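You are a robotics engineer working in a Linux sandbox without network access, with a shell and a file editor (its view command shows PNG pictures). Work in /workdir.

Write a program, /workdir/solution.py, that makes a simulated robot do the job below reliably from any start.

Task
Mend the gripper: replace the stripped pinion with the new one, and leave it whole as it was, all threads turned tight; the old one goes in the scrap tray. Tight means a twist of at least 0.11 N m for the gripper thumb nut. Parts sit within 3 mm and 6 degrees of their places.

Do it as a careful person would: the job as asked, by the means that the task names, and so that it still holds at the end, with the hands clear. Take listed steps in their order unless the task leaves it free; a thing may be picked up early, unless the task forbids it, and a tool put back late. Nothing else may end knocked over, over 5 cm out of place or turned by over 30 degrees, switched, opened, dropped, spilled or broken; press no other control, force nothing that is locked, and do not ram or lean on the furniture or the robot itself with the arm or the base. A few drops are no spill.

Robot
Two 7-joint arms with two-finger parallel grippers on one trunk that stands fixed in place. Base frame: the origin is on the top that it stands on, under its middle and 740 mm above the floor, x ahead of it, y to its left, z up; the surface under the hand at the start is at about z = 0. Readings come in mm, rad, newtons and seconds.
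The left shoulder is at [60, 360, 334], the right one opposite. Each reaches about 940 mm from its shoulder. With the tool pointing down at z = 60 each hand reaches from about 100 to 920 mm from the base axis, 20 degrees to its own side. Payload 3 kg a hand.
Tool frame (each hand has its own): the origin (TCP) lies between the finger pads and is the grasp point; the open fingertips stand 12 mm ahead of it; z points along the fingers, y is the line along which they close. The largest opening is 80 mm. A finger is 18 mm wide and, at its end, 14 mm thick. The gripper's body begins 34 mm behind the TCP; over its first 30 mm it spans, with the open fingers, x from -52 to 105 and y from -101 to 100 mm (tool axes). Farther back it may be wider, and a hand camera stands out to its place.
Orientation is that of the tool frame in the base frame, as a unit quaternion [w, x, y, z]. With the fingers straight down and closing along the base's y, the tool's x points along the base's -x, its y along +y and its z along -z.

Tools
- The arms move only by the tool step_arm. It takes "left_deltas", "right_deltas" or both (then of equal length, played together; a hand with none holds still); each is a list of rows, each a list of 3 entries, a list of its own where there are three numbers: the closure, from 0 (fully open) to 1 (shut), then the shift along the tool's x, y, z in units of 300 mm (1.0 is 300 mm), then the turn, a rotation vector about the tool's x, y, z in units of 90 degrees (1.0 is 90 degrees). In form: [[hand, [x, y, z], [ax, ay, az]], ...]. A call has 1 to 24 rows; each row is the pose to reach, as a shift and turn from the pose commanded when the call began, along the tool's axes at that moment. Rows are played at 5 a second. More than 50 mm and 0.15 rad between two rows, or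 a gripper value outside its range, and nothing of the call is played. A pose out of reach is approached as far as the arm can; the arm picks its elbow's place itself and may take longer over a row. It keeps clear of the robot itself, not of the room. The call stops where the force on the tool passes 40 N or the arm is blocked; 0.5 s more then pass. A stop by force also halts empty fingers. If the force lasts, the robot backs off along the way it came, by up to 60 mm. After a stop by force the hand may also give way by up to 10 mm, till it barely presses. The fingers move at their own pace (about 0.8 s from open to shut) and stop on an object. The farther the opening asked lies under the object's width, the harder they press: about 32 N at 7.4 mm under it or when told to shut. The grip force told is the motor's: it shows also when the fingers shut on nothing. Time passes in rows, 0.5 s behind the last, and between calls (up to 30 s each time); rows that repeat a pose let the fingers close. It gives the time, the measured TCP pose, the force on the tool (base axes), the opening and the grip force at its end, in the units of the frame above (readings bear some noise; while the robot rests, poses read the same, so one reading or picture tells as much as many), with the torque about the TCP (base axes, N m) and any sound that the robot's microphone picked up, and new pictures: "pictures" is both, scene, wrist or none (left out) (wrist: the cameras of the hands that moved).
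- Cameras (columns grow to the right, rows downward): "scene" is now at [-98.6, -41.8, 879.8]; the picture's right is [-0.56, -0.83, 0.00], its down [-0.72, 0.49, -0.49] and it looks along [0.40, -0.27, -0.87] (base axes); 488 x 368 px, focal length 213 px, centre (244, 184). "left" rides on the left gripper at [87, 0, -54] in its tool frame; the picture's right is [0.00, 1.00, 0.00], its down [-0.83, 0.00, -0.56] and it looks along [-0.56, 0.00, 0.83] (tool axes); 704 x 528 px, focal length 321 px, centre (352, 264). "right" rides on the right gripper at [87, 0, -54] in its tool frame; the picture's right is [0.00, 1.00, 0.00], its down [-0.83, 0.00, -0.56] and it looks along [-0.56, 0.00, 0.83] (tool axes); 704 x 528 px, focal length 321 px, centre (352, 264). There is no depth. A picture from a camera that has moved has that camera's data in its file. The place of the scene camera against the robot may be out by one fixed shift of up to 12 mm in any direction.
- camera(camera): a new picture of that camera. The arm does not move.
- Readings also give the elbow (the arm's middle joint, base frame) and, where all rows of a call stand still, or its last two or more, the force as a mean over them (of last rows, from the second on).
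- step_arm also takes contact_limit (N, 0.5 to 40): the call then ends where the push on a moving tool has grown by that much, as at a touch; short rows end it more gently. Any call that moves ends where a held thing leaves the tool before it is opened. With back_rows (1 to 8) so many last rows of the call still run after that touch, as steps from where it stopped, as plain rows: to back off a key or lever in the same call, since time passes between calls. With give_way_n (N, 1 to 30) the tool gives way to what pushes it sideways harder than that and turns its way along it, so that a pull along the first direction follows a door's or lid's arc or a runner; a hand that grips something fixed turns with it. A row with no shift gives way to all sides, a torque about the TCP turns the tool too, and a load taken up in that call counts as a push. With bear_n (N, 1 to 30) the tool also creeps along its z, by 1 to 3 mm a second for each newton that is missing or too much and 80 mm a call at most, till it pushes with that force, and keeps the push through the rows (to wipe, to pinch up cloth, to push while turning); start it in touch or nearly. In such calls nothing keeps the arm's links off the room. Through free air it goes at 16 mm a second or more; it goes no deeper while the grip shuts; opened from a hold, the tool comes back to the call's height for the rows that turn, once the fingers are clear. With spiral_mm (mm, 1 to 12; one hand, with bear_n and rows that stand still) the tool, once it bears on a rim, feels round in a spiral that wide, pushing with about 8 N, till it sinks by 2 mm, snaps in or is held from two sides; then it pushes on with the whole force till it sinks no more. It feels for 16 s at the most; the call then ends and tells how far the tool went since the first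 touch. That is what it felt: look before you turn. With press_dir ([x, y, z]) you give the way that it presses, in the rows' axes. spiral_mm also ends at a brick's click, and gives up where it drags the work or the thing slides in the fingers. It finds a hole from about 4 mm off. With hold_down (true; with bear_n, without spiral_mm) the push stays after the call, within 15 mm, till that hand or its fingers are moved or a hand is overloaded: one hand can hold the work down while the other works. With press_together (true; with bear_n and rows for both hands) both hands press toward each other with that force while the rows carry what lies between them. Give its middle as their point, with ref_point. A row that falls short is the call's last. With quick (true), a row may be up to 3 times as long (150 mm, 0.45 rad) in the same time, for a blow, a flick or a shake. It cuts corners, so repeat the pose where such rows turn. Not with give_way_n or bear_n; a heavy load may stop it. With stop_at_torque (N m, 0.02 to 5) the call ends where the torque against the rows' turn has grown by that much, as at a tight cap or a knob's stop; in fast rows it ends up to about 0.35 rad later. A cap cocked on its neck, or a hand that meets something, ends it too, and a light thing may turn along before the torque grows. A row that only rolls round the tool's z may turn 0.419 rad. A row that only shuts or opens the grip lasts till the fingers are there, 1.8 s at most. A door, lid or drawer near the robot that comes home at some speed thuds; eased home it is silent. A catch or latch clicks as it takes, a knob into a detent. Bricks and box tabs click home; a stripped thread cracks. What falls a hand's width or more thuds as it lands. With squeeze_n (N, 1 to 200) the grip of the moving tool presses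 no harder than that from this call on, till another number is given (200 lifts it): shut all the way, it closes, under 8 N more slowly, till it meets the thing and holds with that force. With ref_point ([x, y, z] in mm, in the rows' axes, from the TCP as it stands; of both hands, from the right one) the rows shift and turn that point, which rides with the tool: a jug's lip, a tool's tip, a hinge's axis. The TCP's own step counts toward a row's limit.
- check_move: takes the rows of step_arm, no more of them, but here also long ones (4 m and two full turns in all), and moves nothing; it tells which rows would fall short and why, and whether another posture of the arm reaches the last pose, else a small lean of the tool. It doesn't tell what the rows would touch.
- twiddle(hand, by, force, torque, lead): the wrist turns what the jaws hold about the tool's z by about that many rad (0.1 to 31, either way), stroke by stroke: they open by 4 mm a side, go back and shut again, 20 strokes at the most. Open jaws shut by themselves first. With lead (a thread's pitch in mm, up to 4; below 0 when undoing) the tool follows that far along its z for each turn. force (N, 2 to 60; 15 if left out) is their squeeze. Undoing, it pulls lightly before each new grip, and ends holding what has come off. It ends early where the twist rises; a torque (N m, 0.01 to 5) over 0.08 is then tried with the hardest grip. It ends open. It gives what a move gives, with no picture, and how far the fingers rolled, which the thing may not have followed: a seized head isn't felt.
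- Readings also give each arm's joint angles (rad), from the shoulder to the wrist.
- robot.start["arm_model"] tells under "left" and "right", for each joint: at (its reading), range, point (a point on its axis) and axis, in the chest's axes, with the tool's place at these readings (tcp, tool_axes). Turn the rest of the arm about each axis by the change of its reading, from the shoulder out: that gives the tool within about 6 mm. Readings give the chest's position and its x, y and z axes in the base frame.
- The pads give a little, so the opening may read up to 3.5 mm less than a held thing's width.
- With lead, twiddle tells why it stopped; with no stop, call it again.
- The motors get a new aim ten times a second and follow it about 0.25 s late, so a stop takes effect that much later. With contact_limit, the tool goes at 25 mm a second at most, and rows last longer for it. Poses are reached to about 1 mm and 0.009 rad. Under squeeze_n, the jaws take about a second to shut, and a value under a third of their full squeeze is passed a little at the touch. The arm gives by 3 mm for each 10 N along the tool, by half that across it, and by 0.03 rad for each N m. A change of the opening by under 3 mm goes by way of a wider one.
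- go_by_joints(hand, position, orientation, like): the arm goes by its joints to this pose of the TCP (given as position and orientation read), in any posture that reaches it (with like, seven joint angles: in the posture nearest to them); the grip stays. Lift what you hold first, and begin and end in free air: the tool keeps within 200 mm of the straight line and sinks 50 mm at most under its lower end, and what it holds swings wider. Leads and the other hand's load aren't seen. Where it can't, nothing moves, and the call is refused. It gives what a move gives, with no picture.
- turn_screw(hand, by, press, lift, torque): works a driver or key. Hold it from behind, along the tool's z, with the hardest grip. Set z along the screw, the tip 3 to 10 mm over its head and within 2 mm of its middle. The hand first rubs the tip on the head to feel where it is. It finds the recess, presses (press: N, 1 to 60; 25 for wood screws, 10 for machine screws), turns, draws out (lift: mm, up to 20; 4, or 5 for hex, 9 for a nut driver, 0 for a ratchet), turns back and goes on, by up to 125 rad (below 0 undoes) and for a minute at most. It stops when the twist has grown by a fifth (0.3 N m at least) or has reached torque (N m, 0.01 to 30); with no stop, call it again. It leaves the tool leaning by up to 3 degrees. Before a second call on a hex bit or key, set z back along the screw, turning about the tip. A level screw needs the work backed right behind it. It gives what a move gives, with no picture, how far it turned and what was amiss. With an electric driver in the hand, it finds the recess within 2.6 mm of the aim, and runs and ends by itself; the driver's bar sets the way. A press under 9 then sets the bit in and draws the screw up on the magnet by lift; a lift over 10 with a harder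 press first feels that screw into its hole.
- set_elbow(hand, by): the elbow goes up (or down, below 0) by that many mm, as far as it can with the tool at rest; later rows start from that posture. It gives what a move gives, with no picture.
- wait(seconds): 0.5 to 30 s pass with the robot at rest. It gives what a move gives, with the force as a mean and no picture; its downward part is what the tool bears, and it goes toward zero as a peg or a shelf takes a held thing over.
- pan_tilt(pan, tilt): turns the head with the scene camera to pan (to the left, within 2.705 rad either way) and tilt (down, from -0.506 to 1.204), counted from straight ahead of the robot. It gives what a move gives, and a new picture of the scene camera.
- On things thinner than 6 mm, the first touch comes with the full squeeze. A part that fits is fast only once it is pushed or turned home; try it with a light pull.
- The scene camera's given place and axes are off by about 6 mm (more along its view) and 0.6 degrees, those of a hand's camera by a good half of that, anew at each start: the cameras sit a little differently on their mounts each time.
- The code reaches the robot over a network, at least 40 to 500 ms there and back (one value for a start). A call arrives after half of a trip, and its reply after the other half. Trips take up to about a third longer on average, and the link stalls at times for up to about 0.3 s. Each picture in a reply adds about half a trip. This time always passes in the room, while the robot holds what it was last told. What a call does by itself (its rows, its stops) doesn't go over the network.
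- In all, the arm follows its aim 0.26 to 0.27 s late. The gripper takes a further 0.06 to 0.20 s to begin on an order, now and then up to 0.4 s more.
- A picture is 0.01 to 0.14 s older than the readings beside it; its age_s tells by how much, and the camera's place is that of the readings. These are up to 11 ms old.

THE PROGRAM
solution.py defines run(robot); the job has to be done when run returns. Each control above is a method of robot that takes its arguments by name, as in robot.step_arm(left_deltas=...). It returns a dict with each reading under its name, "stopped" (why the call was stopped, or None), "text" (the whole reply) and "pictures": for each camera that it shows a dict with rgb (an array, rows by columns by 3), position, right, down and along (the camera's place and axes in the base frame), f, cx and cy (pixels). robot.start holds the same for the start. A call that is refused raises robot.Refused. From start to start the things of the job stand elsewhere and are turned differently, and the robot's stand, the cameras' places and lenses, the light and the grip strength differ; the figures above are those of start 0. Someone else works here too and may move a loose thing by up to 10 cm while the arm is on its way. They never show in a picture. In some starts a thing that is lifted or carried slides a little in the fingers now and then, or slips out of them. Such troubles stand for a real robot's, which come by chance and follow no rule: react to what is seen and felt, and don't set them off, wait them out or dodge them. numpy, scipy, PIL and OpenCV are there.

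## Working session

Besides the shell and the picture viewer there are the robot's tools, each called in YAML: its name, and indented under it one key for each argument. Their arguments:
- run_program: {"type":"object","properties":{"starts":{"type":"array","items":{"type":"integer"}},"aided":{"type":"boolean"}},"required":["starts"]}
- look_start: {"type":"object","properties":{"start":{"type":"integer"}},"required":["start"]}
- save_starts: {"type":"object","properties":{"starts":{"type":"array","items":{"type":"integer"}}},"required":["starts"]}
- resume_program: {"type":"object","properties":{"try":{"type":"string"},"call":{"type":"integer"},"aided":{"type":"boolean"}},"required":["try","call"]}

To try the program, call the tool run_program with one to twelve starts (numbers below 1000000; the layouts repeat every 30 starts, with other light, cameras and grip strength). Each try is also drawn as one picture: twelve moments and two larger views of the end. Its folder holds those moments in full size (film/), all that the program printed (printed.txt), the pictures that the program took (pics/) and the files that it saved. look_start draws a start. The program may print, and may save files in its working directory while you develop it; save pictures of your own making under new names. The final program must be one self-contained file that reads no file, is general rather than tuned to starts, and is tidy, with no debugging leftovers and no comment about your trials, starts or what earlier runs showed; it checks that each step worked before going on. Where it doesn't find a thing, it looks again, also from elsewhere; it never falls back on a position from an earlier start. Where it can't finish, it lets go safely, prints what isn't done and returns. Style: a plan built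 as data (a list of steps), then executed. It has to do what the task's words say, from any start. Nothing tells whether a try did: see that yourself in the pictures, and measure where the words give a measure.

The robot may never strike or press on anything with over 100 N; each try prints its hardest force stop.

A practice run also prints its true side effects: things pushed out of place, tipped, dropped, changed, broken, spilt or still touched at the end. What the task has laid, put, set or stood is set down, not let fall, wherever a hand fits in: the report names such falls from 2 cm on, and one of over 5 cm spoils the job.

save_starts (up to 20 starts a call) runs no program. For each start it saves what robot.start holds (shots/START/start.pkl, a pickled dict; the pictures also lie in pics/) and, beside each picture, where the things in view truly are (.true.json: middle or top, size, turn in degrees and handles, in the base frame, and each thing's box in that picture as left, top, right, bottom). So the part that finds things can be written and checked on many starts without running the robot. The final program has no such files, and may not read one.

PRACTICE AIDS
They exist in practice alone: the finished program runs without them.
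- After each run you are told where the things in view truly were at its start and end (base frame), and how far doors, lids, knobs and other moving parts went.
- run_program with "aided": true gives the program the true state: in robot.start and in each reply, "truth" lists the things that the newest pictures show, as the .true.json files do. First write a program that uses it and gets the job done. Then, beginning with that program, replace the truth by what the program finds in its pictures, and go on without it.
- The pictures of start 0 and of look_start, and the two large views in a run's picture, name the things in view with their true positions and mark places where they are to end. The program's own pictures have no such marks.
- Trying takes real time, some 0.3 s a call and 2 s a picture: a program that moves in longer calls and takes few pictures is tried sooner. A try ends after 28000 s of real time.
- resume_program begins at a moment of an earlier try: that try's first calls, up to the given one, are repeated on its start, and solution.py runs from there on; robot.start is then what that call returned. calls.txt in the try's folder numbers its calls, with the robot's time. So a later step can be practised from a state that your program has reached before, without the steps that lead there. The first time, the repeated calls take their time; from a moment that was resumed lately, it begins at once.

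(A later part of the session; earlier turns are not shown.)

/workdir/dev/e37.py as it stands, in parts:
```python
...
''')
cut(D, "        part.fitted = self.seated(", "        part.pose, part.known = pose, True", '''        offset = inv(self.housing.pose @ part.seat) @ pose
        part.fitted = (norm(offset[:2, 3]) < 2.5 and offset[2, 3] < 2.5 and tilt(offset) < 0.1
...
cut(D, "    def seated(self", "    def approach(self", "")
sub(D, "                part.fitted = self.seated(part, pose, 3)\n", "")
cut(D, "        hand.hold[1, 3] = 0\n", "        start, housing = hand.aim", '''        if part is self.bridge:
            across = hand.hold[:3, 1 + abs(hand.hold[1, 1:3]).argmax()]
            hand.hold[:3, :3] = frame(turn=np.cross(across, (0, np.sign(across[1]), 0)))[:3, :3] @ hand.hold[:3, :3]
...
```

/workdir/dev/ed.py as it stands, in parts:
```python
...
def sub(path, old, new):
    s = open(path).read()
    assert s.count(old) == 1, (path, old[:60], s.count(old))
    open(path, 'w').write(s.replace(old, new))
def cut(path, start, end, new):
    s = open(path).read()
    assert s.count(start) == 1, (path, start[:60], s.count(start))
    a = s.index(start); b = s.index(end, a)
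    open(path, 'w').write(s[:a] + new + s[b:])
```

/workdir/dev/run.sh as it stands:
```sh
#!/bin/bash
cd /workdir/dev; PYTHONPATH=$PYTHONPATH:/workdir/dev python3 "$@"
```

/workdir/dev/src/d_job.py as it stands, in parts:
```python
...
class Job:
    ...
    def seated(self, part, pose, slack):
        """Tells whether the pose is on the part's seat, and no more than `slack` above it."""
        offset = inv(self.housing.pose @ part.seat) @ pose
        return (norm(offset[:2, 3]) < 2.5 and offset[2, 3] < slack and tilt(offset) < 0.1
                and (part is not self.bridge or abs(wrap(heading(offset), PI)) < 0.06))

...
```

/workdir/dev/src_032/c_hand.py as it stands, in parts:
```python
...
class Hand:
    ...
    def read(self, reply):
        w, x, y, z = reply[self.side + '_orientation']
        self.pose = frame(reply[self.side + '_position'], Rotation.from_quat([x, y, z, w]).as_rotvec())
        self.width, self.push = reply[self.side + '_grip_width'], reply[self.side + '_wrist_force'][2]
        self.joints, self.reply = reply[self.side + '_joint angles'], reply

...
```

```bash
cd /workdir/dev; cp src_032/* src/; python3 - <<'E'
s=open('e37.py').read()
l='sub(D, "                part.fitted = self.seated(part, pose, 3)\\n", "")\n'
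assert s.count(l)==1
s=s.replace(l,'')
k='cut(D, "        part.fitted = self.seated("'
s=s.replace(k,l+k)
open('e37.py','w').write(s)
E
./run.sh e37.py && cat src/d_job.py | head -460
```

```text
# ---------------------------------------------------------------- The job

LEAD = 1.0                              # the studs' pitch
TIGHT_TOP, LOOSE_TOP = 71.0, 77.0       # the top of a nut that is screwed home, and of one that lies on its thread
JAW_TOP = 94.0
PITCH_RADIUS = 15.0                     # the pinion's
HOVER = 135.0                           # the empty hand looks at the housing from this height
OVER_STUDS, OVER_BENCH = 79.0, 36.0     # a load is carried no higher than it needs to be
SNUG, TIGHT = 0.09, (0.18, 0.15, 0.13)  # N m; the later ones serve where the fingers slip before the first


@dataclass(eq=False)
class Thing:
    name: str
    shape: Shape
    pose: np.ndarray = None
    known: bool = False         # its pose has been measured from close by


@dataclass
class Section:
    """Where a part can be held if it lies awkwardly."""
    width: float
    middles: list
    slant: float = PI           # how far the fingers may slant from its axis
    rolls: tuple = (0,)         # how the line along which they close may be turned about its length
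    asides: tuple = (0,)        # how far off their middle they may take it


@dataclass(eq=False)
class Part(Thing):
    grip: tuple = None          # where the tool takes it, in its own frame
    width: float = 0            # between the fingers that hold it
    opening: float = 0          # of the fingers that come for it
    seat: np.ndarray = None     # its pose in the housing, as it is put in
    lead_in: float = 0          # how far above its seat it can first meet the housing
    twist: float = 0            # how far it is turned to and fro when it catches on its way in
    play: tuple = None          # how far it may shift and turn in the fingers
    sections: list = None
    fitted: bool = True         # it sits in the housing
    tool: np.ndarray = None     # the tool's pose when it was last let go
    socket: np.ndarray = None   # the tool's pose when it was lifted out


def thumb_nut(name, y):
    return Part(name, NUT, grip=(0, 0, 16), width=23, opening=31, seat=flat(0, y, 61), lead_in=6,
                play=(0.5, 0, 3, 0, 0, 0), sections=[Section(23, [(0, 0, 10.5)], asides=(0, 5, -5))])


def pinion(name, shape, fitted):
    hub, gear = Section(15, [(0, 0, 17)], slant=0.55), Section(30, [(0, 0, 5.2)], asides=(0, 5, -5))
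    return Part(name, shape, grip=(0, 0, 26.5), width=15, opening=27, seat=flat(0, 0, 36), lead_in=20, twist=0.17,
                play=(0.5, 0, 3, 0, 0, 0), sections=[hub, gear], fitted=fitted)


def bearing_bridge():
    middles = [(x, 0, 4) for x in range(-40, 41, 4)]
    sections = [Section(27, middles, 0.8, (0, 0.25, -0.25)), Section(8, middles[::2], 0.8, (1.57, 1.3, 1.84, -1.57, -1.3, -1.84))]
    return Part('bearing bridge', BRIDGE, grip=(27, 0, 15.5), width=27, opening=35, seat=flat(0, 0, 47, PI / 2),
                lead_in=20, twist=0.025, play=(3, 0, 3, 0, 0.1, 0), sections=sections)


def area(half_x, half_y, z, x=0.0, y=0.0):
    """Points that cover a level oblong."""
    xs, ys = np.meshgrid(*(np.linspace(-half, half, int(half / 4) + 2) for half in (half_x, half_y)))
    return ring(np.c_[xs.ravel() + x, ys.ravel() + y], z)


TRAY_FLOOR = 4.0
JAW_AND_STUD = np.vstack([area(5, 9, JAW_TOP, 40.5), area(7.5, 17, 53, 44.5, -8.5), ring(circle(3)[::4] + (0, 40), 67)])
HOUSING_TOPS = np.vstack([area(70, 31, 47), area(12, 50, 47), JAW_AND_STUD, JAW_AND_STUD * (-1, -1, 1)])
TRAY_TOPS = np.vstack([along_edges(sides(ring(oblong(60, 45), 24)), 6)[0], area(55, 40, TRAY_FLOOR)])


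class Job:
    """What is known of the things, and the steps of the plan. A step that raises Fault may be run again."""

    def __init__(self, robot):
        self.hands = [Hand(robot, 'left'), Hand(robot, 'right')]
        self.hand = self.worker = None
        self.housing, self.tray = Thing('gripper housing', HOUSING), Thing('scrap tray', TRAY)
        self.nuts = [thumb_nut('first thumb nut', 40), thumb_nut('second thumb nut', -40)]
        self.bridge = bearing_bridge()
        self.old, self.new = pinion('stripped pinion', OLD_PINION, True), pinion('new pinion', NEW_PINION, False)
        self.parts = [*self.nuts, self.bridge, self.old, self.new]
        self.jaws = [Part('jaw', JAW, grip=(41, 0, 91), width=18, opening=32, seat=flat(0, 0, 0, yaw)) for yaw in (0, PI)]
        self.bench = self.home = self.jaw_homes = None
        self.bad_spots, self.bad_grips = [], []

    # ---- Getting about

    def loose(self):
        return [part for part in self.parts if not part.fitted and part is not self.hand.load]

    def obstacles(self, without=()):
        """The tops of what stands on the bench. Fitted parts count as a piece of the housing."""
        fitted = [carry(part.seat, part.shape.points[::5]) for part in self.parts if part.fitted]
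        tops = [(self.housing, np.vstack([HOUSING_TOPS, *fitted])), (self.tray, TRAY_TOPS),
                *((part, part.shape.points[::5]) for part in self.loose())]
        return np.vstack([self.bench.tops] + [carry(thing.pose, top) for thing, top in tops if thing not in without])

    def outlets(self, pose):
        """The ways to set out from a pose: where to go first, and the lowest pose from which to travel on.

        A load leaves the housing along the lane between the jaws. A cramped arm moves out into the open.
        """
        hand, housing = self.hand, self.housing.pose
        outlets = [(other, other) for other in (pose, *hand.eased(pose))]
        if hand.load:
            x, y, _ = carry(inv(housing) @ pose @ hand.hold, hand.load.shape.middle)
            for end in np.array([-1, 1]) * (62 + max(hand.load.shape.radius, 30)) if abs(x) < 30 and abs(y) < 70 else ():
                gate = frame((end - y) * housing[:3, 1]) @ pose
                outlets.append((gate, raised(gate, OVER_BENCH - hand.lowest(gate))))
        return outlets

    def way(self, goal, opening, then=()):
        """A clear path to the goal, low and short, from which the arm can go on to `then`; None if there is none."""
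        hand, tops = self.hand, self.obstacles()
        pace, opening = (28, hand.held) if hand.load else (40, max(opening, hand.opening))

        def leg(a, b):
            return [] if np.allclose(a, b) else hand.line(a, b, pace) + [b]

        def clear(poses):
            return all(hand.clearance(pose, opening, tops) >= 10 for pose in poses)

        def peril(path):
            """A load should be neither long on its way nor high up."""
            return sum(max(hand.lowest(pose), 20) ** 2 if hand.load else 1 for pose in path)

        paths = []
        for (first, out), (last, back) in product(self.outlets(hand.aim), self.outlets(goal)):
            if clear(leg(hand.aim, first) + leg(last, goal)):
                for height in (0, 60, 70, 80, 95, 115, HOVER, 180, 240, 320, 400):
                    start, end = (raised(pose, max(0, height - pose[2, 3])) for pose in (out, back))
                    if clear([start, *hand.line(start, end, pace / 2)]):
                        stops = [hand.aim, first, start, end, last, goal]
                        paths.append(sum(map(leg, stops, stops[1:]), [])[:-1] or [goal])
                        break
        return next((path for path in sorted(paths, key=peril)[:5] if hand.reaches([*path, *then])), None)

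    def travel(self, goal, opening=None):
        path = self.way(goal, opening or self.hand.opening)
        if path is None:
            raise Fault('the arm finds no way')
        self.hand.follow(path, opening)
        self.hand.raise_elbow()

    def hover(self, goal):
        """The pose from which the tool goes straight down to the goal."""
        hand = self.hand
        if not hand.load:
            return drawn_back(goal, HOVER - goal[2, 3] if goal[2, 3] > 55 else 50)
        level = OVER_STUDS if hand.lowest(goal) > 25 and apart(goal @ hand.hold, self.housing.pose) < 90 else OVER_BENCH
        return raised(goal, max(level - hand.lowest(goal), 0))

    def choose(self, goals, opening, without=(), like=None, margin=4, cost=lambda goal: 0):
        """The easiest of the tool poses that is clear of obstacles and within reach; None if there is none."""
        hand, tops = self.hand, self.obstacles(without)
        like = hand.yaw(hand.aim if like is None else like)
        options, failed = [], []
        for goal in goals:
            lean = tilt(goal @ pointing((0, 0, 0), 0))
            twist = abs(hand.yaw(goal) - hand.easy_yaw(goal[:3, 3]))
            stretch = hand.polar(drawn_back(goal, 170)[:3, 3])[0]
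            if lean < 0.8 and twist < 2.65 and 230 < stretch < 795 and (room := hand.clearance(goal, opening, tops)) >= margin:
                options.append((8 * abs(hand.yaw(goal) - like) + 10 * max(twist - 1.8, 0) + 80 * lean + cost(goal)
                                + 0.6 * max(290 - stretch, stretch - 760, 0) - min(room, 22), goal))
        for _, goal in sorted(options, key=lambda option: option[0]):
            if len(failed) < 24 and not any(alike(goal, other, 30, 0.2) for other in failed):
                if self.way(self.hover(goal), opening, then=[raised(goal, -13 if hand.load else -8)]):
                    return goal
                failed.append(goal)
        return None

    def retreat(self):
        """Bring the hand high over the bench, and let the arm unwind there."""
        hand = self.hand
        for goal in (hand.rest, *(raised(hand.aim, max(height - hand.aim[2, 3], 0)) for height in (350, 280, 220))):
            if path := self.way(goal, hand.opening):
                hand.follow(path)
                break
        else:
            if hand.aim[2, 3] < 65 or hand.clearance(hand.aim, hand.opening, self.obstacles()) < 20:
                raise Fault('the arm finds no way up')
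        hand.unwind()

    def use(self, hand):
        """Make this the hand that works, with the other one swung out of its way."""
        if hand is not self.hand:
            if self.hand is not None:
                if self.hand.load:
                    self.put_down(hand)
                self.retreat()
            idle = self.hands[hand is self.hands[0]]
            idle.go(pointing(idle.point(700, idle.outward * 2.1, 430), idle.outward * 2.1))
            self.hand = hand
            hand.go(hand.rest)
        if hand.swivel() > 1.3 and not hand.load:
            self.retreat()
        if not hand.calibrated:
            self.calibrate()

    # ---- Finding things

    def look_at(self, point, above, turn=0.0):
        """A view from about `above` mm over the point, with the hand turned from its bearing; None if out of reach."""
        hand, tops = self.hand, self.obstacles()
        opening = hand.opening if hand.load else Hand.OPEN
        distance, bearing, z = hand.polar(point)
        for back, widest in ((0, PI), (70, 1.1), (150, 0.9)):
            x, y, _ = hand.point(np.clip(distance - back, 300, 760), np.clip(bearing, -widest, widest), 0)
            height = z + above + norm(point[:2] - (x, y))
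            goals = (pointing((x, y, min(height + higher, 400)), bearing + turn + slant)
                     for higher, slant in product((0, 50, 110, 190, 280), (0, 0.35, -0.35)))
            for goal in islice((goal for goal in goals if hand.clearance(goal, opening, tops) >= 12), 3):
                if path := self.way(goal, opening):
                    hand.follow(path, opening)
                    return hand.look()
        return None

    def views_of(self, point, stands):
        """What views of the point can be had from the stands, given by height and turn."""
        return list(filter(None, (self.look_at(point, *stand) for stand in stands)))

    def track(self, thing, view):
        """Measure a thing that is thought to stand near its known pose. Tells whether the view bears it out."""
        if view is None:
            return False
        shape, pose = thing.shape, thing.pose
        matches = [fit([view], shape, pose, ON_LEVEL if shape.period else (10, 10, 0, 0, 0, 0), NEAR)]
        for _, rough in view.sightings(shape)[:2]:
            if apart(rough, pose) < (130 if thing in (self.housing, self.tray) else 25):
                turn = wrap(heading(rough) - heading(pose), shape.period) if shape.period else 0
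                start = flat(*rough[:2, 3], pose[2, 3], turn) @ frame(-pose[:3, 3]) @ pose
                matches.append(fit([view], shape, start, ON_LEVEL if shape.period else (10, 10, 0, 0, 0, 0),
                                   WIDE if shape.radius > 40 else NEAR))
        match = best(matches)
        if match.good:
            equals = [match.pose @ turn for turn in self.turns(thing)] if shape.period else [match.pose]
            thing.pose = min(equals, key=lambda other: norm(rotvec(inv(pose) @ other)))
        return match.good

    def search(self, thing):
        """Rough poses of what could be the thing, seen from more and more places round where it last was."""
        last, tried = thing.pose, []
        for x, y, above, turn in ((0, 0, 170, 0), (0, 0, 300, 1), (0, 0, 300, -1), (-120, 0, 380, 0),
                                  (0, 260, 380, 0), (0, -260, 380, 0), (130, 0, 380, 0)):
            view = self.look_at(np.r_[last[:2, 3] + (x, y), 0], above, turn)
            seen = [s for s in view.sightings(thing.shape) if apart(s[1], last) < 450 and self.bench.holds(s[1])] if view else []
            for _, rough in sorted(seen, key=lambda s: apart(s[1], last) / 600 - s[0])[:2]:
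                if all(apart(rough, other) > 40 for other in tried):
                    tried.append(rough)
                    yield rough

    def find(self, thing):
        """Look for a thing till it is found and measured."""
        last, thing.known = thing.pose, False
        if isinstance(thing, Part):
            if any(self.examine(thing, rough[:3, 3]) for rough in chain([last], self.search(thing))):
                return
            if thing is self.old and self.examine(thing, self.housing.pose[:3, 3], OLD_PINION_AMONG_RACKS):
                return
        else:
            for rough in self.search(thing):
                thing.pose = flat(*rough[:3, 3], heading(last) + wrap(heading(rough) - heading(last), PI))
                if self.track(thing, self.look_at(rough[:3, 3], 170)):
                    return
                thing.pose = last
        raise Fault(f'the {thing.name} is not to be found')

    def locate(self, part):
        """Find a loose part unless its pose is known, with the other hand's camera if need be."""
        if not (part.known or part.fitted or part is self.hand.load):
            try:
                self.find(part)
            except Fault:
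                self.use(self.other_hand())
                self.find(part)

    def examine(self, part, point, looks=None):
        """Look from several sides for a loose part near the point, and measure how it lies. Tells whether it is there."""
        shape, views, point = looks or part.shape, [], point * (1, 1, 0)
        taken = [carry(self.housing.pose @ other.seat if other.fitted else other.pose, shape.middle)
                 for other in self.parts if other.shape is shape and other is not part]
        for turns in ((0, 1.1, -1.1), (-2.3 * self.hand.outward,)):
            views += self.views_of(point, [(100, turn) for turn in turns])
            if len(views) > 1 and (match := recognise(views, shape, point, taken)):
                break
        else:
            return False
        pose = match.pose
        if apart(pose, frame(point)) > 50:
            return self.examine(part, pose[:3, 3])
        if apart(pose, self.housing.pose) < 130:
            any(self.track(self.housing, view) for view in views)
        if tilt(pose) < 0.1 and abs(pose[2, 3]) < 2.5:
            pose = fit(views, shape, flat(*pose[:2, 3], 0, heading(pose)), ON_LEVEL).pose
        offset = inv(self.housing.pose @ part.seat) @ pose
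        part.fitted = (norm(offset[:2, 3]) < 2.5 and offset[2, 3] < 2.5 and tilt(offset) < 0.1
                       and (part is not self.bridge or abs(wrap(heading(offset), PI)) < 0.06))
        part.pose, part.known = pose, True
        return True

    def approach(self, thing, goals, opening=None, **options):
        """Hover over the best of the tool poses that `goals` gives for the thing, and look once more.

        Gives that pose, set right by what was seen, and the view; None if no pose is within reach.
        """
        confirmed = False
        for _ in range(4):
            before = thing.pose
            goal = self.choose(goals(), opening or self.hand.held, **options)
            if goal is None and self.hand.swivel() > 0.7 and not self.hand.load:
                self.retreat()
                goal = self.choose(goals(), opening, **options)
            if goal is None:
                return None, None
            self.travel(self.hover(goal), opening)
            view = self.hand.look()
            if not (self.track(thing, view) or confirmed):
                self.find(thing)
                confirmed = apart(before, thing.pose) < 3
            elif alike(before, thing.pose, 10, 0.3):
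                return thing.pose @ inv(before) @ goal, view
        raise Fault(f'the {thing.name} does not stay in its place')

    def approach_housing(self, goals, opening=None, **options):
        goal, view = self.approach(self.housing, goals, opening, without=[self.housing], **options)
        if goal is None:
            self.worker = self.hand if self.hand.load else self.other_hand()
            raise Fault('the hand cannot reach into the housing')
        return goal, view

    # ---- Handling parts

    def descend(self, goal, last=32):
        """Bring the open fingers down round a part, feeling their way for the last stretch."""
        hand = self.hand
        near = drawn_back(goal, last)
        hand.go(near, pace=25)
        hand.settle(near)
        if hand.go(hand.aim @ inv(near) @ goal, pace=5, contact_limit=5):
            raise Fault('the fingers met something on their way down')
        hand.settle(goal)

    def grasp(self, part, pose, goal, width=None):
        self.descend(goal, 42 if part.fitted else 32)
        self.hand.close_on(part, width)
        self.lift(part, pose)

    def lift(self, part, pose):
        """Raise the part that the fingers have closed on; off the housing, with a feel for whether it catches."""
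        hand = self.hand
        hand.load, hand.hold = part, inv(hand.pose) @ pose
        if part is self.bridge:
            across = hand.hold[:3, 1 + abs(hand.hold[1, 1:3]).argmax()]
            hand.hold[:3, :3] = frame(turn=np.cross(across, (0, np.sign(across[1]), 0)))[:3, :3] @ hand.hold[:3, :3]
        hand.hold[1, 3] -= carry(hand.hold, part.shape.middle)[1]
        start, housing = hand.aim, self.housing.pose
        if apart(start, housing) < 100:
            x, _, z = carry(inv(housing) @ pose, part.shape.middle)
            from_under_jaw = frame(-4 * np.sign(x) * (10 < abs(x) < 42 and z > 35) * housing[:3, 0])
            steps = [raised(from_under_jaw @ start, height) for height in (8, part.lead_in + 4)]
            if hand.follow(hand.line(start, steps[0], 4) + hand.line(*steps, 4), contact_limit=2.5):
                hand.go(start, pace=3, contact_limit=5)
                self.let_go()
                raise Fault(f'the {part.name} does not come out')
        if part.fitted:
            part.fitted, part.socket = False, start
        self.rise()

    def rise(self):
        self.hand.go(self.hover(self.hand.aim), pace=15)

    def let_go(self):
        hand = self.hand
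        part, hand.load = hand.load, None
        part.pose, part.tool = hand.pose @ hand.hold, hand.aim
        hand.follow([hand.aim] * 2, max(part.opening, hand.held + 8))
        self.rise()

    def check_hold(self, view):
        """See how the load sits in the fingers; it may have slid."""
        hand = self.hand
        match = fit([view], hand.load.shape, hand.pose @ hand.hold, hand.load.play, axes=hand.pose)
        if match.quality > 0.7 * hand.load.shape.fair:
            hand.hold = inv(hand.pose) @ match.pose

    @staticmethod
    def turns(thing):
        """The turns about its own axis that leave a thing as it is."""
        return [flat(0, 0, 0, yaw) for yaw in np.arange(0, 6.28, thing.shape.period or PI / 12)]

    def between_jaws(self, part, goals):
        """Leave out the tool poses whose fingers would meet the jaws."""
        return [goal for goal in goals if part not in (self.old, self.new)
                or abs(wrap(heading(goal) - heading(self.housing.pose), PI)) < 0.7]

    def take_out(self, part):
        def goals():
            return self.between_jaws(part, [self.housing.pose @ part.seat @ turn @ pointing(part.grip, 0)
                                            for turn in self.turns(part)])

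        goal, _ = self.approach_housing(goals, part.opening)
        self.grasp(part, self.housing.pose @ part.seat, goal)

    def pick_up(self, part):
        """Pick up a loose part, by its usual grip if it stands free and upright. Tells whether the hand reaches it."""
        def untried(goals):
            return [goal for goal in goals if not any(alike(goal, bad, 8, 0.3) for bad in self.bad_grips)]

        def usual():
            return untried(part.pose @ turn @ pointing(part.grip, 0, pitch)
                           for turn in self.turns(part) for pitch in (0, 0.25, -0.25) if tilt(part.pose) < 0.1)

        def awkward():
            tools = [part.pose @ turn @ frame(turn=(roll, 0, 0)) @ pointing((0, 0, 0), 0, pitch) for turn in self.turns(part)
                     for pitch in np.arange(-21, 21) * 0.15 for roll in section.rolls if abs(pitch) <= section.slant]
            offsets = [(aside, 0, -depth) for aside in section.asides for depth in ((10,) if aside else (9, 11.5, 13.5))]
            return untried(frame(part.pose[:3, :3] @ middle) @ tool @ frame(offset) for tool in tools
                           if tool[2, 2] < -0.69 for middle in section.middles for offset in offsets)

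        def insecurity(goal):
            depth = norm(carry(part.pose, section.middles) - goal[:3, 3], axis=1).min()
            slant = tilt(inv(part.pose) @ goal @ pointing((0, 0, 0), 0))
            return 5 * depth + 190 * abs(slant - abs(section.rolls[0]))

        if part is self.hand.load:
            return True
        self.locate(part)
        width = part.width
        goal, _ = self.approach(part, usual, part.opening + 4, without=[part], like=part.tool)
        for section in part.sections:
            if goal is None:
                width = section.width
                goal, _ = self.approach(part, awkward, 1.15 * width + 7, without=[part], margin=1.5, cost=insecurity)
        if goal is not None:
            self.bad_grips.append(goal)
            part.known = False
            self.grasp(part, part.pose, goal, width)
            self.bad_grips.clear()
        return goal is not None

    def held_square(self):
        """Tells whether the load is held by its usual grip."""
        hand = self.hand
        return any(alike(inv(hand.hold), turn @ pointing(hand.load.grip, 0), 3, 0.05) for turn in self.turns(hand.load))

    def lower(self, goal):
        """Lower the load till it touches, and let go of it if that is at about the level expected."""
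        hand = self.hand
        touched = (hand.go(raised(goal, 10), pace=5, contact_limit=4)
                   or hand.go(raised(goal, -12), pace=2.5, contact_limit=2.5))
        if not touched or hand.pose[2, 3] > goal[2, 3] + (8 if self.held_square() else 16):
            hand.go(self.hover(goal), pace=15)
            raise Fault(f'the {hand.load.name} did not come to rest')
        self.let_go()
```

```bash
cd /workdir/dev; cat src/d_job.py | tail -n +461
```

```text
    def spots(self, part, receiver):
        """Bare places for a part, the handiest first."""
        cells, room = self.bench.cells[::3, ::3].reshape(-1, 3), self.bench.room[::3, ::3].ravel()
        need = max(part.shape.radius + 12, 42)

        def distance(point):
            return norm(cells[:, :2] - point[:2], axis=1)

        free = (room >= need) & (cells[:, 0] > 140)
        for pose, radius in [(self.housing.pose, 100), (self.tray.pose, 80), *((pose, 10) for pose in self.bad_spots),
                             *((other.pose, other.shape.radius + 15) for other in self.loose())]:
            free &= distance(pose[:, 3]) >= radius + need
        cost = distance(self.housing.pose[:, 3]) + 0.5 * distance(self.hand.aim[:, 3]) + 2 * np.maximum(80 - room, 0)
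        for hand in self.hands:
            cost += 10 * np.maximum(340 - distance(hand.shoulder), 0)
            cost += (10 if hand in (self.hand, receiver) else 1) * np.maximum(distance(hand.shoulder) - 720, 0)
        for _ in range(12):
            if free.any():
                spot = cells[np.where(free, cost, np.inf).argmin()]
                free &= distance(spot) > 35
                yield flat(*spot)

    def put_down(self, receiver=None):
        """Stand the load on a bare place of the bench, as nearly upright as the hand can lean."""
        hand, part = self.hand, self.hand.load
        length, _, axis = hand.hold[:3, :3].T
        upright = np.arctan(length[2] / length[0]) if part is self.bridge else np.arctan2(axis[0], -axis[2])
        pitches = dict.fromkeys(np.clip(upright, -0.45 * share, 0.75 * share) for share in (1, 0.7, 0))
        for pitch, spot in product(pitches, self.spots(part, receiver or self.worker)):
            goal = self.choose([hand.standing(spot, yaw, pitch) for yaw in np.arange(16) * PI / 8], hand.held + 12, margin=15)
            if goal is not None:
                self.travel(self.hover(goal))
                self.check_hold(hand.look())
                self.bad_spots.append(spot)
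                self.lower(hand.standing(spot, heading(goal), pitch))
                self.bad_spots.pop()
                part.known = False
                if abs(axis[1]) > 0.7:
                    self.topple(part)
                elif tilt(part.pose) < 0.06:
                    part.pose = flat(*part.pose[:2, 3], 0, heading(part.pose))
                    part.known = self.track(part, hand.look())
                return
        raise Fault(f'there is no room for the {part.name}')

    def topple(self, part):
        """Tip over a part that has just been stood on its edge."""
        for aside in (0, 33):
            self.hand.go(part.tool @ frame((0, aside, 0)), 50, pace=5, contact_limit=5)
        self.rise()

    def other_hand(self):
        return self.hands[self.hand is self.hands[0]]

    def seize(self, part):
        """Pick up a loose part with the hand that is at work, or else with the other one."""
        if not self.pick_up(part):
            self.use(self.other_hand())
            if not self.pick_up(part):
                raise Fault(f'the {part.name} cannot be picked up')

    def fetch(self, part):
        """Get a loose part into the working hand, held square. The other hand may have to bring it."""
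        for _ in range(6):
            self.seize(part)
            if self.held_square() and tilt(part.pose) < 0.01 and self.hand is self.worker:
                return
            if tilt(part.pose) < 0.01:
                self.bad_spots.append(part.pose)
            self.put_down()
            self.use(self.worker)
        raise Fault(f'the {part.name} cannot be stood upright')

    def put_in(self, part):
        """Lower the held part onto its seat, feeling round for it if it does not go in at once."""
        hand = self.hand

        def upright(turn):
            seat = self.housing.pose @ part.seat @ turn
            tool = pointing((0, 0, 0), heading(seat @ inv(hand.hold)))
            return frame(seat[:3, 3] - carry(tool, hand.hold[:3, 3])) @ tool

        def short():
            return (hand.pose @ hand.hold)[2, 3] - part.seat[2, 3]

        for width in (1.0, 1.6, 2.4):
            goal, view = self.approach_housing(lambda: self.between_jaws(part, map(upright, self.turns(part))), like=part.socket)
            self.check_hold(view)
            if tilt(hand.hold @ pointing((0, 0, 0), 0)) > 0.07:
                raise Fault(f'the {part.name} has tipped in the fingers')
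            goal = min(map(upright, self.turns(part)), key=lambda tool: norm(rotvec(inv(goal) @ tool)))
            above = raised(goal, part.lead_in + 5)
            hand.go(above, pace=15)
            hand.settle(above)
            hand.go(raised(hand.aim, -part.lead_in - 9), pace=2.5, contact_limit=3)
            for _ in range(3):
                if short() > 2:
                    hand.rub(goal, width, part.twist * np.sqrt(width))
            if short() <= 3.2:
                self.let_go()
                part.fitted = True
                return
            hand.go(raised(hand.aim, above[2, 3] - hand.aim[2, 3]), pace=3)
            hand.go(self.hover(goal), pace=15)
        raise Fault(f'the {part.name} does not go onto its seat')

    def check_seat(self, part, view):
        """How high the view shows the part over its seat; None if it does not show it there."""
        seat = self.housing.pose @ part.seat
        freedom = (0.3, 0.3, 6, 0, 0, 0.1 if part.shape.period else 0)
        match = best([fit([view], part.shape, raised(seat, dz), freedom) for dz in (-4, 2)])
        return match.pose[2, 3] - seat[2, 3] if match.good else None

    def housing_views(self):
        """Views from over the housing's middle: along the bridge, and then at more and more of a slant to it."""
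        def goals():
            return [self.housing.pose @ pointing((0, 0, HOVER), yaw + side) for yaw in slants for side in (PI / 2, -PI / 2)]

        for slants in ((0, 0.3, -0.3), (0.5,), (-0.5,), (0.9, -0.9), (1.5,)):
            goal, view = self.approach(self.housing, goals, Hand.OPEN, without=[self.housing])
            if goal is not None:
                yield view

    # ---- Jaws

    def jaw_places(self):
        """How far out each jaw stands on its track."""
        places = [None, None]
        for view in self.housing_views():
            for k, jaw in enumerate(self.jaws):
                track = self.housing.pose @ jaw.seat
                match = best([fit([view], JAW, track @ frame((x, 0, 0)), (3, 0.5, 0, 0, 0, 0), NEAR[1:], track)
                              for x in (0, -3, 3, -6, 6, -10, 10)])
                if match.good and places[k] is None:
                    jaw.pose, places[k] = match.pose, (inv(track) @ match.pose)[0, 3]
            if None not in places:
                return np.array(places)
        raise Fault('the jaws are not to be made out')

    def shift_jaw(self, jaw, place, by, twist):
        """Grip a jaw and slide it outward by so much; with it, turn the housing by the twist."""
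        hand = self.hand

        def goals():
            return [self.housing.pose @ jaw.seat @ frame((place, 0, 0)) @ pointing(jaw.grip, yaw) for yaw in (0, PI)]

        goal, _ = self.approach_housing(goals, jaw.opening)
        self.descend(goal, 20)
        hand.close_on(jaw)
        track = self.housing.pose @ jaw.seat
        moves = [track @ flat(0, 0, 0, t * twist) @ frame((t * by, 0, 0)) @ inv(track) for t in np.arange(1, 9) / 8]
        end = moves[-1] @ hand.pose
        hand.follow([move @ hand.aim for move in moves])
        hand.settle(end)
        self.housing.pose = self.housing.pose @ flat(0, 0, 0, twist)
        hand.go(opening=jaw.opening)
        self.rise()

    # ---- Thumb nuts

    def at_nut(self, nut):
        """Bring the open fingers round a nut on its stud. Gives the strokes that turn it."""
        hand = self.hand

        def tool(yaw, top=TIGHT_TOP):
            return pointing((*(self.housing.pose @ nut.seat)[:2, 3], top + 2), yaw)

        def grid():
            return hand.easy_yaw(tool(0)[:3, 3]) + np.arange(-12, 13) * 0.2

        _, view = self.approach_housing(lambda: [tool(yaw) for yaw in grid()], nut.opening)
        height = self.check_seat(nut, view)
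        if height is None or height > 3:
            nut.fitted, nut.known, nut.pose = False, False, flat(*tool(0)[:2, 3], 0)
            raise Fault(f'the {nut.name} is not on its stud')
        top = np.clip(LOOSE_TOP + height, TIGHT_TOP, LOOSE_TOP)

        yaws, tops, now = grid(), self.obstacles([self.housing]), hand.yaw(hand.aim)
        clear = [hand.clearance(tool(yaw), nut.opening, tops) >= 12 for yaw in yaws]
        within_reach = cache(lambda k: hand.reaches(hand.line(hand.aim, raised(tool(yaws[k]), 60)) + [raised(tool(yaws[k]), -8)]))
        spans = [range(k, k + n + 1) for n in (16, 12, 9, 7, 5, 4, 3) for k in range(len(yaws) - n)]
        for span in sorted(spans, key=lambda span: (-len(span), abs(yaws[span].mean() - now))):
            if all(clear[k] for k in span) and all(within_reach(k) for k in [span[0], span[-1], *span[1:-1]]):
                goal = tool(yaws[span].mean(), top)
                self.travel(self.hover(goal))
                self.descend(goal)
                return Strokes(hand, nut, top, yaws[span[0]], yaws[span[-1]])
        self.worker = self.other_hand()
        raise Fault(f'there is no room to turn the {nut.name}')

    def break_loose(self, strokes):
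        """Start a nut with a short stroke, and see that the housing has not turned along."""
        before = heading(self.housing.pose)
        strokes.stroke(0.45, 0.08)
        if self.track(self.housing, self.hand.look()) and wrap(heading(self.housing.pose) - before) > 0.3:
            strokes.stroke(-0.45, 0.08)
            raise Fault(f'the {strokes.nut.name} does not come loose')

    def unscrew(self, nut):
        """Undo a nut and lift it off."""
        strokes = self.at_nut(nut)
        self.break_loose(strokes)
        for turns in ((LOOSE_TOP - strokes.top) / LEAD + 0.5, 1, 1):
            strokes.wind(turns, 0.4)
            if strokes.is_free():
                self.lift(nut, self.hand.pose @ inv(pointing((0, 0, nut.grip[2] + 2), 0)))
                return
        raise Fault(f'the {nut.name} does not come off')

    # ---- Steps of the plan

    def survey(self):
        """Find the housing, the tray and the new pinion from above, and map the bench."""
        things = [self.housing, self.tray, self.new]
        for hand in self.hands:
            hand.go(raised(hand.aim, max(400 - hand.aim[2, 3], 0)), Hand.OPEN)
        views = []
        for shift, yaw in ((0, 0), (-110, 0.4), (110, -0.4)):
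            for hand in self.hands:
                for pitch in (0, 0.4):
                    place = (300 + abs(shift) / 3, (240 + shift) * hand.outward, 400)
                    hand.go(pointing(place, 0, pitch) @ flat(0, 0, 0, yaw))
                    views.append(hand.look())
            for thing in things:
                centre = flat(300, 0, 0) if self.housing.pose is None else self.housing.pose
                seen = [sighting for view in views for sighting in view.sightings(thing.shape)]
                thing.pose = max(seen, key=lambda s: s[0] - apart(s[1], centre) / 2000, default=(0, None))[1]
            if all(thing.pose is not None for thing in things):
                break
        else:
            raise Fault('not in sight: ' + ', '.join(thing.name for thing in things if thing.pose is None))
        self.bench = Bench(views, self.housing.pose)

        def handiness(hand):
            housing, *others = (hand.polar(thing.pose[:3, 3])[0] for thing in things)
            return -max(abs(housing - 565), 155), sum(200 < distance < 790 for distance in others), -abs(housing - 540)

        self.worker = max(self.hands, key=handiness)

    def calibrate(self):
        """Measure the housing from several sides, and with it how the camera sits on the hand."""
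        hand, housing = self.hand, self.housing
        if not self.track(housing, self.look_at(housing.pose[:3, 3], 210)):
            self.find(housing)
        views = [hand.look(), *self.views_of(housing.pose[:3, 3], ((190, -1.2), (HOVER, -1.2), (HOVER, 0), (HOVER, 1.2)))]
        match = fit(views, HOUSING, housing.pose, ON_LEVEL, (20, 10, 5, 3, 2, 2), calibrate=True)
        if len(views) < 3 or match.quality < HOUSING.fair + 0.1:
            raise Fault('the views of the housing do not agree')
        housing.pose, hand.mount, hand.calibrated = match.pose, match.mount, True

    def note_state(self):
        """Note how the gripper stands, so that it can be left so."""
        self.use(self.worker)
        self.jaw_homes = self.jaw_places()
        self.home = self.housing.pose

    def restore(self, slack=1.2):
        """Bring the jaws back to their places and the housing to its heading, if the work has shifted them."""
        self.use(self.worker)
        for rounds_left in range(4, -1, -1):
            places = self.jaw_places()
            shifts, twist = self.jaw_homes - places, wrap(heading(self.home) - heading(self.housing.pose))
            k = abs(shifts).argmax()
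            if abs(shifts[k]) < slack + (not rounds_left) and abs(twist) < (0.2 if rounds_left else 0.4):
                self.new.seat = flat(0, 0, self.new.seat[2, 3], places.mean() / PITCH_RADIUS)
                return
            if rounds_left:
                self.shift_jaw(self.jaws[k], places[k], shifts[k], np.clip(twist, -0.4, 0.4) * (abs(twist) > 0.1))
        raise Fault('the jaws do not stay in their places')

    def remove(self, part):
        """Get a part off the housing and onto the bench."""
        self.locate(part)
        if part.fitted:
            self.use(self.worker)
            (self.unscrew if part in self.nuts else self.take_out)(part)
            self.put_down()
            self.locate(part)
        if part is self.hand.load or apart(part.pose, self.housing.pose) < 105:
            self.seize(part)
            self.put_down()
            self.locate(part)

    def in_tray(self, part):
        """Look whether the part lies in the tray."""
        view = self.look_at(self.tray.pose[:3, 3], 130)
        if not self.track(self.tray, view):
            self.find(self.tray)
            view = self.hand.look()
        floor = view.draw([carry(self.tray.pose, prism(oblong(50, 35), TRAY_FLOOR, 12))], fine=1) > 0
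        return (floor & (view.colours[part.shape.colour] > 0)).sum() > 0.35 * view.cover(part.shape, self.tray.pose).sum()

    def scrap(self, part):
        """Take the part out and set it down in the tray; the other hand takes over if that is too far."""
        def goals():
            return [self.hand.standing(self.tray.pose @ flat(x, 0, TRAY_FLOOR), heading(self.tray.pose) + yaw, pitch)
                    for x in (0, 18, -18) for yaw in np.arange(12) * PI / 6 for pitch in (0, 0.25, -0.25)]

        if not (part.fitted or part.known) and apart(part.pose, self.tray.pose) < 150 and self.in_tray(part):
            return
        for _ in range(3):
            self.locate(part)
            if part.fitted:
                self.use(self.worker)
                self.take_out(part)
            else:
                self.seize(part)
            goal, _ = self.approach(self.tray, goals, without=[self.tray])
            if goal is not None:
                self.lower(goal)
                part.known = False
                if self.in_tray(part):
                    return
                raise Fault(f'the {part.name} is not in the tray')
            self.use(self.other_hand())
        raise Fault(f'the {part.name} cannot be brought to the tray')

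    def install(self, part):
        """Put a loose part on its seat in the housing."""
        self.locate(part)
        self.use(self.worker)
        if not part.fitted:
            self.fetch(part)
            self.put_in(part)
        if part not in self.nuts and not any(view.share(part.shape, self.housing.pose @ part.seat) > 0.4
                                             for view in self.housing_views()):
            part.fitted = part.known = False
            raise Fault(f'the {part.name} is not on its seat')

    def mesh(self, pinion):
        """Line up the jaws and put the pinion between their racks."""
        self.remove(pinion)
        self.restore()
        self.install(pinion)
        if np.ptp(self.jaw_homes - self.jaw_places()) > 4.5:
            raise Fault('the jaws are a tooth out')

    def run_down(self, nut):
        """Screw a nut on till it is snug."""
        self.install(nut)
        snug = self.at_nut(nut).draw_up()
        self.rise()
        if not snug:
            raise Fault(f'the {nut.name} does not draw up')

    def tighten(self, nut):
        """Give a snug nut its twist, in strokes so short that the housing cannot be spun round."""
        self.install(nut)
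        strokes = self.at_nut(nut)
        for twist in TIGHT:
            if strokes.top < TIGHT_TOP + 1.2 and strokes.stroke(-0.4, 0.08, stop_at_torque=twist):
                self.rise()
                return
            strokes.draw_up()
        raise Fault(f'the {nut.name} does not come tight')

    def inspect(self):
        unsure = self.nuts
        for view in self.housing_views():
            heights = [self.check_seat(nut, view) for nut in unsure]
            unsure = [nut for nut, height in zip(unsure, heights) if height is None or LOOSE_TOP + height > TIGHT_TOP + 1.5]
            if not unsure:
                return
        raise Fault(f'the {unsure[0].name} is not screwed home')

    def recover(self):
        """After a fault: empty the hand without dropping anything, and bring it into free air."""
        hand = self.hand
        if hand is None:
            return
        if not hand.load:
            hand.go(opening=max(hand.opening, min(hand.width + 8, Hand.OPEN)))
        height = self.hover(hand.aim)[2, 3] if hand.load else HOVER if apart(hand.aim, self.housing.pose) < 150 else 70
        if hand.aim[2, 3] < height - 1:
            ways = [hand.line(hand.aim, raised(hand.aim, height - hand.aim[2, 3]) @ frame(turn=lean), 15)
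                    for lean in np.vstack([np.zeros(3), 0.2 * np.eye(3), -0.2 * np.eye(3)])]
            hand.follow(next(filter(hand.reaches, ways), ways[0]))
        if hand.load:
            if hand.swivel() > 1.3:
                self.retreat()
            self.put_down()
        self.retreat()


ATTEMPTS = 7


def make_plan(job):
    first, second = job.nuts
    return [('find the things on the bench', job.survey),
            ('note how the gripper stands', job.note_state),
            ('take off the first thumb nut', job.remove, first),
            ('take off the second thumb nut', job.remove, second),
            ('keep the jaws clear of the bridge', job.restore, 2.5),
            ('take off the bearing bridge', job.remove, job.bridge),
            ('put the stripped pinion in the scrap tray', job.scrap, job.old),
            ('put in the new pinion', job.mesh, job.new),
            ('put on the bearing bridge', job.install, job.bridge),
            ('screw on the first thumb nut', job.run_down, first),
            ('screw on the second thumb nut', job.run_down, second),
            ('tighten the first thumb nut', job.tighten, first),
            ('tighten the second thumb nut', job.tighten, second),
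            ('leave the jaws as they were', job.restore),
            ('check the mended gripper', job.inspect),
            ('take the hands away', job.retreat)]


def attempt(robot, title, action, *arguments):
    """Tells whether the action went through."""
    try:
        action(*arguments)
    except (Fault, ValueError, robot.Refused) as fault:
        print(f'Could not {title}: {fault}')
        return False
    return True


def run(robot):
    job = Job(robot)
    plan = make_plan(job)
    for number, step in enumerate(plan):
        for _ in range(ATTEMPTS):
            if attempt(robot, *step):
                break
            any(attempt(robot, 'free the hand', job.recover) for _ in range(3))
        else:
            print('Not done:', '; '.join(title for title, *_ in plan[number:]))
            return
    print('The gripper is mended, and the stripped pinion is in the scrap tray.')
```

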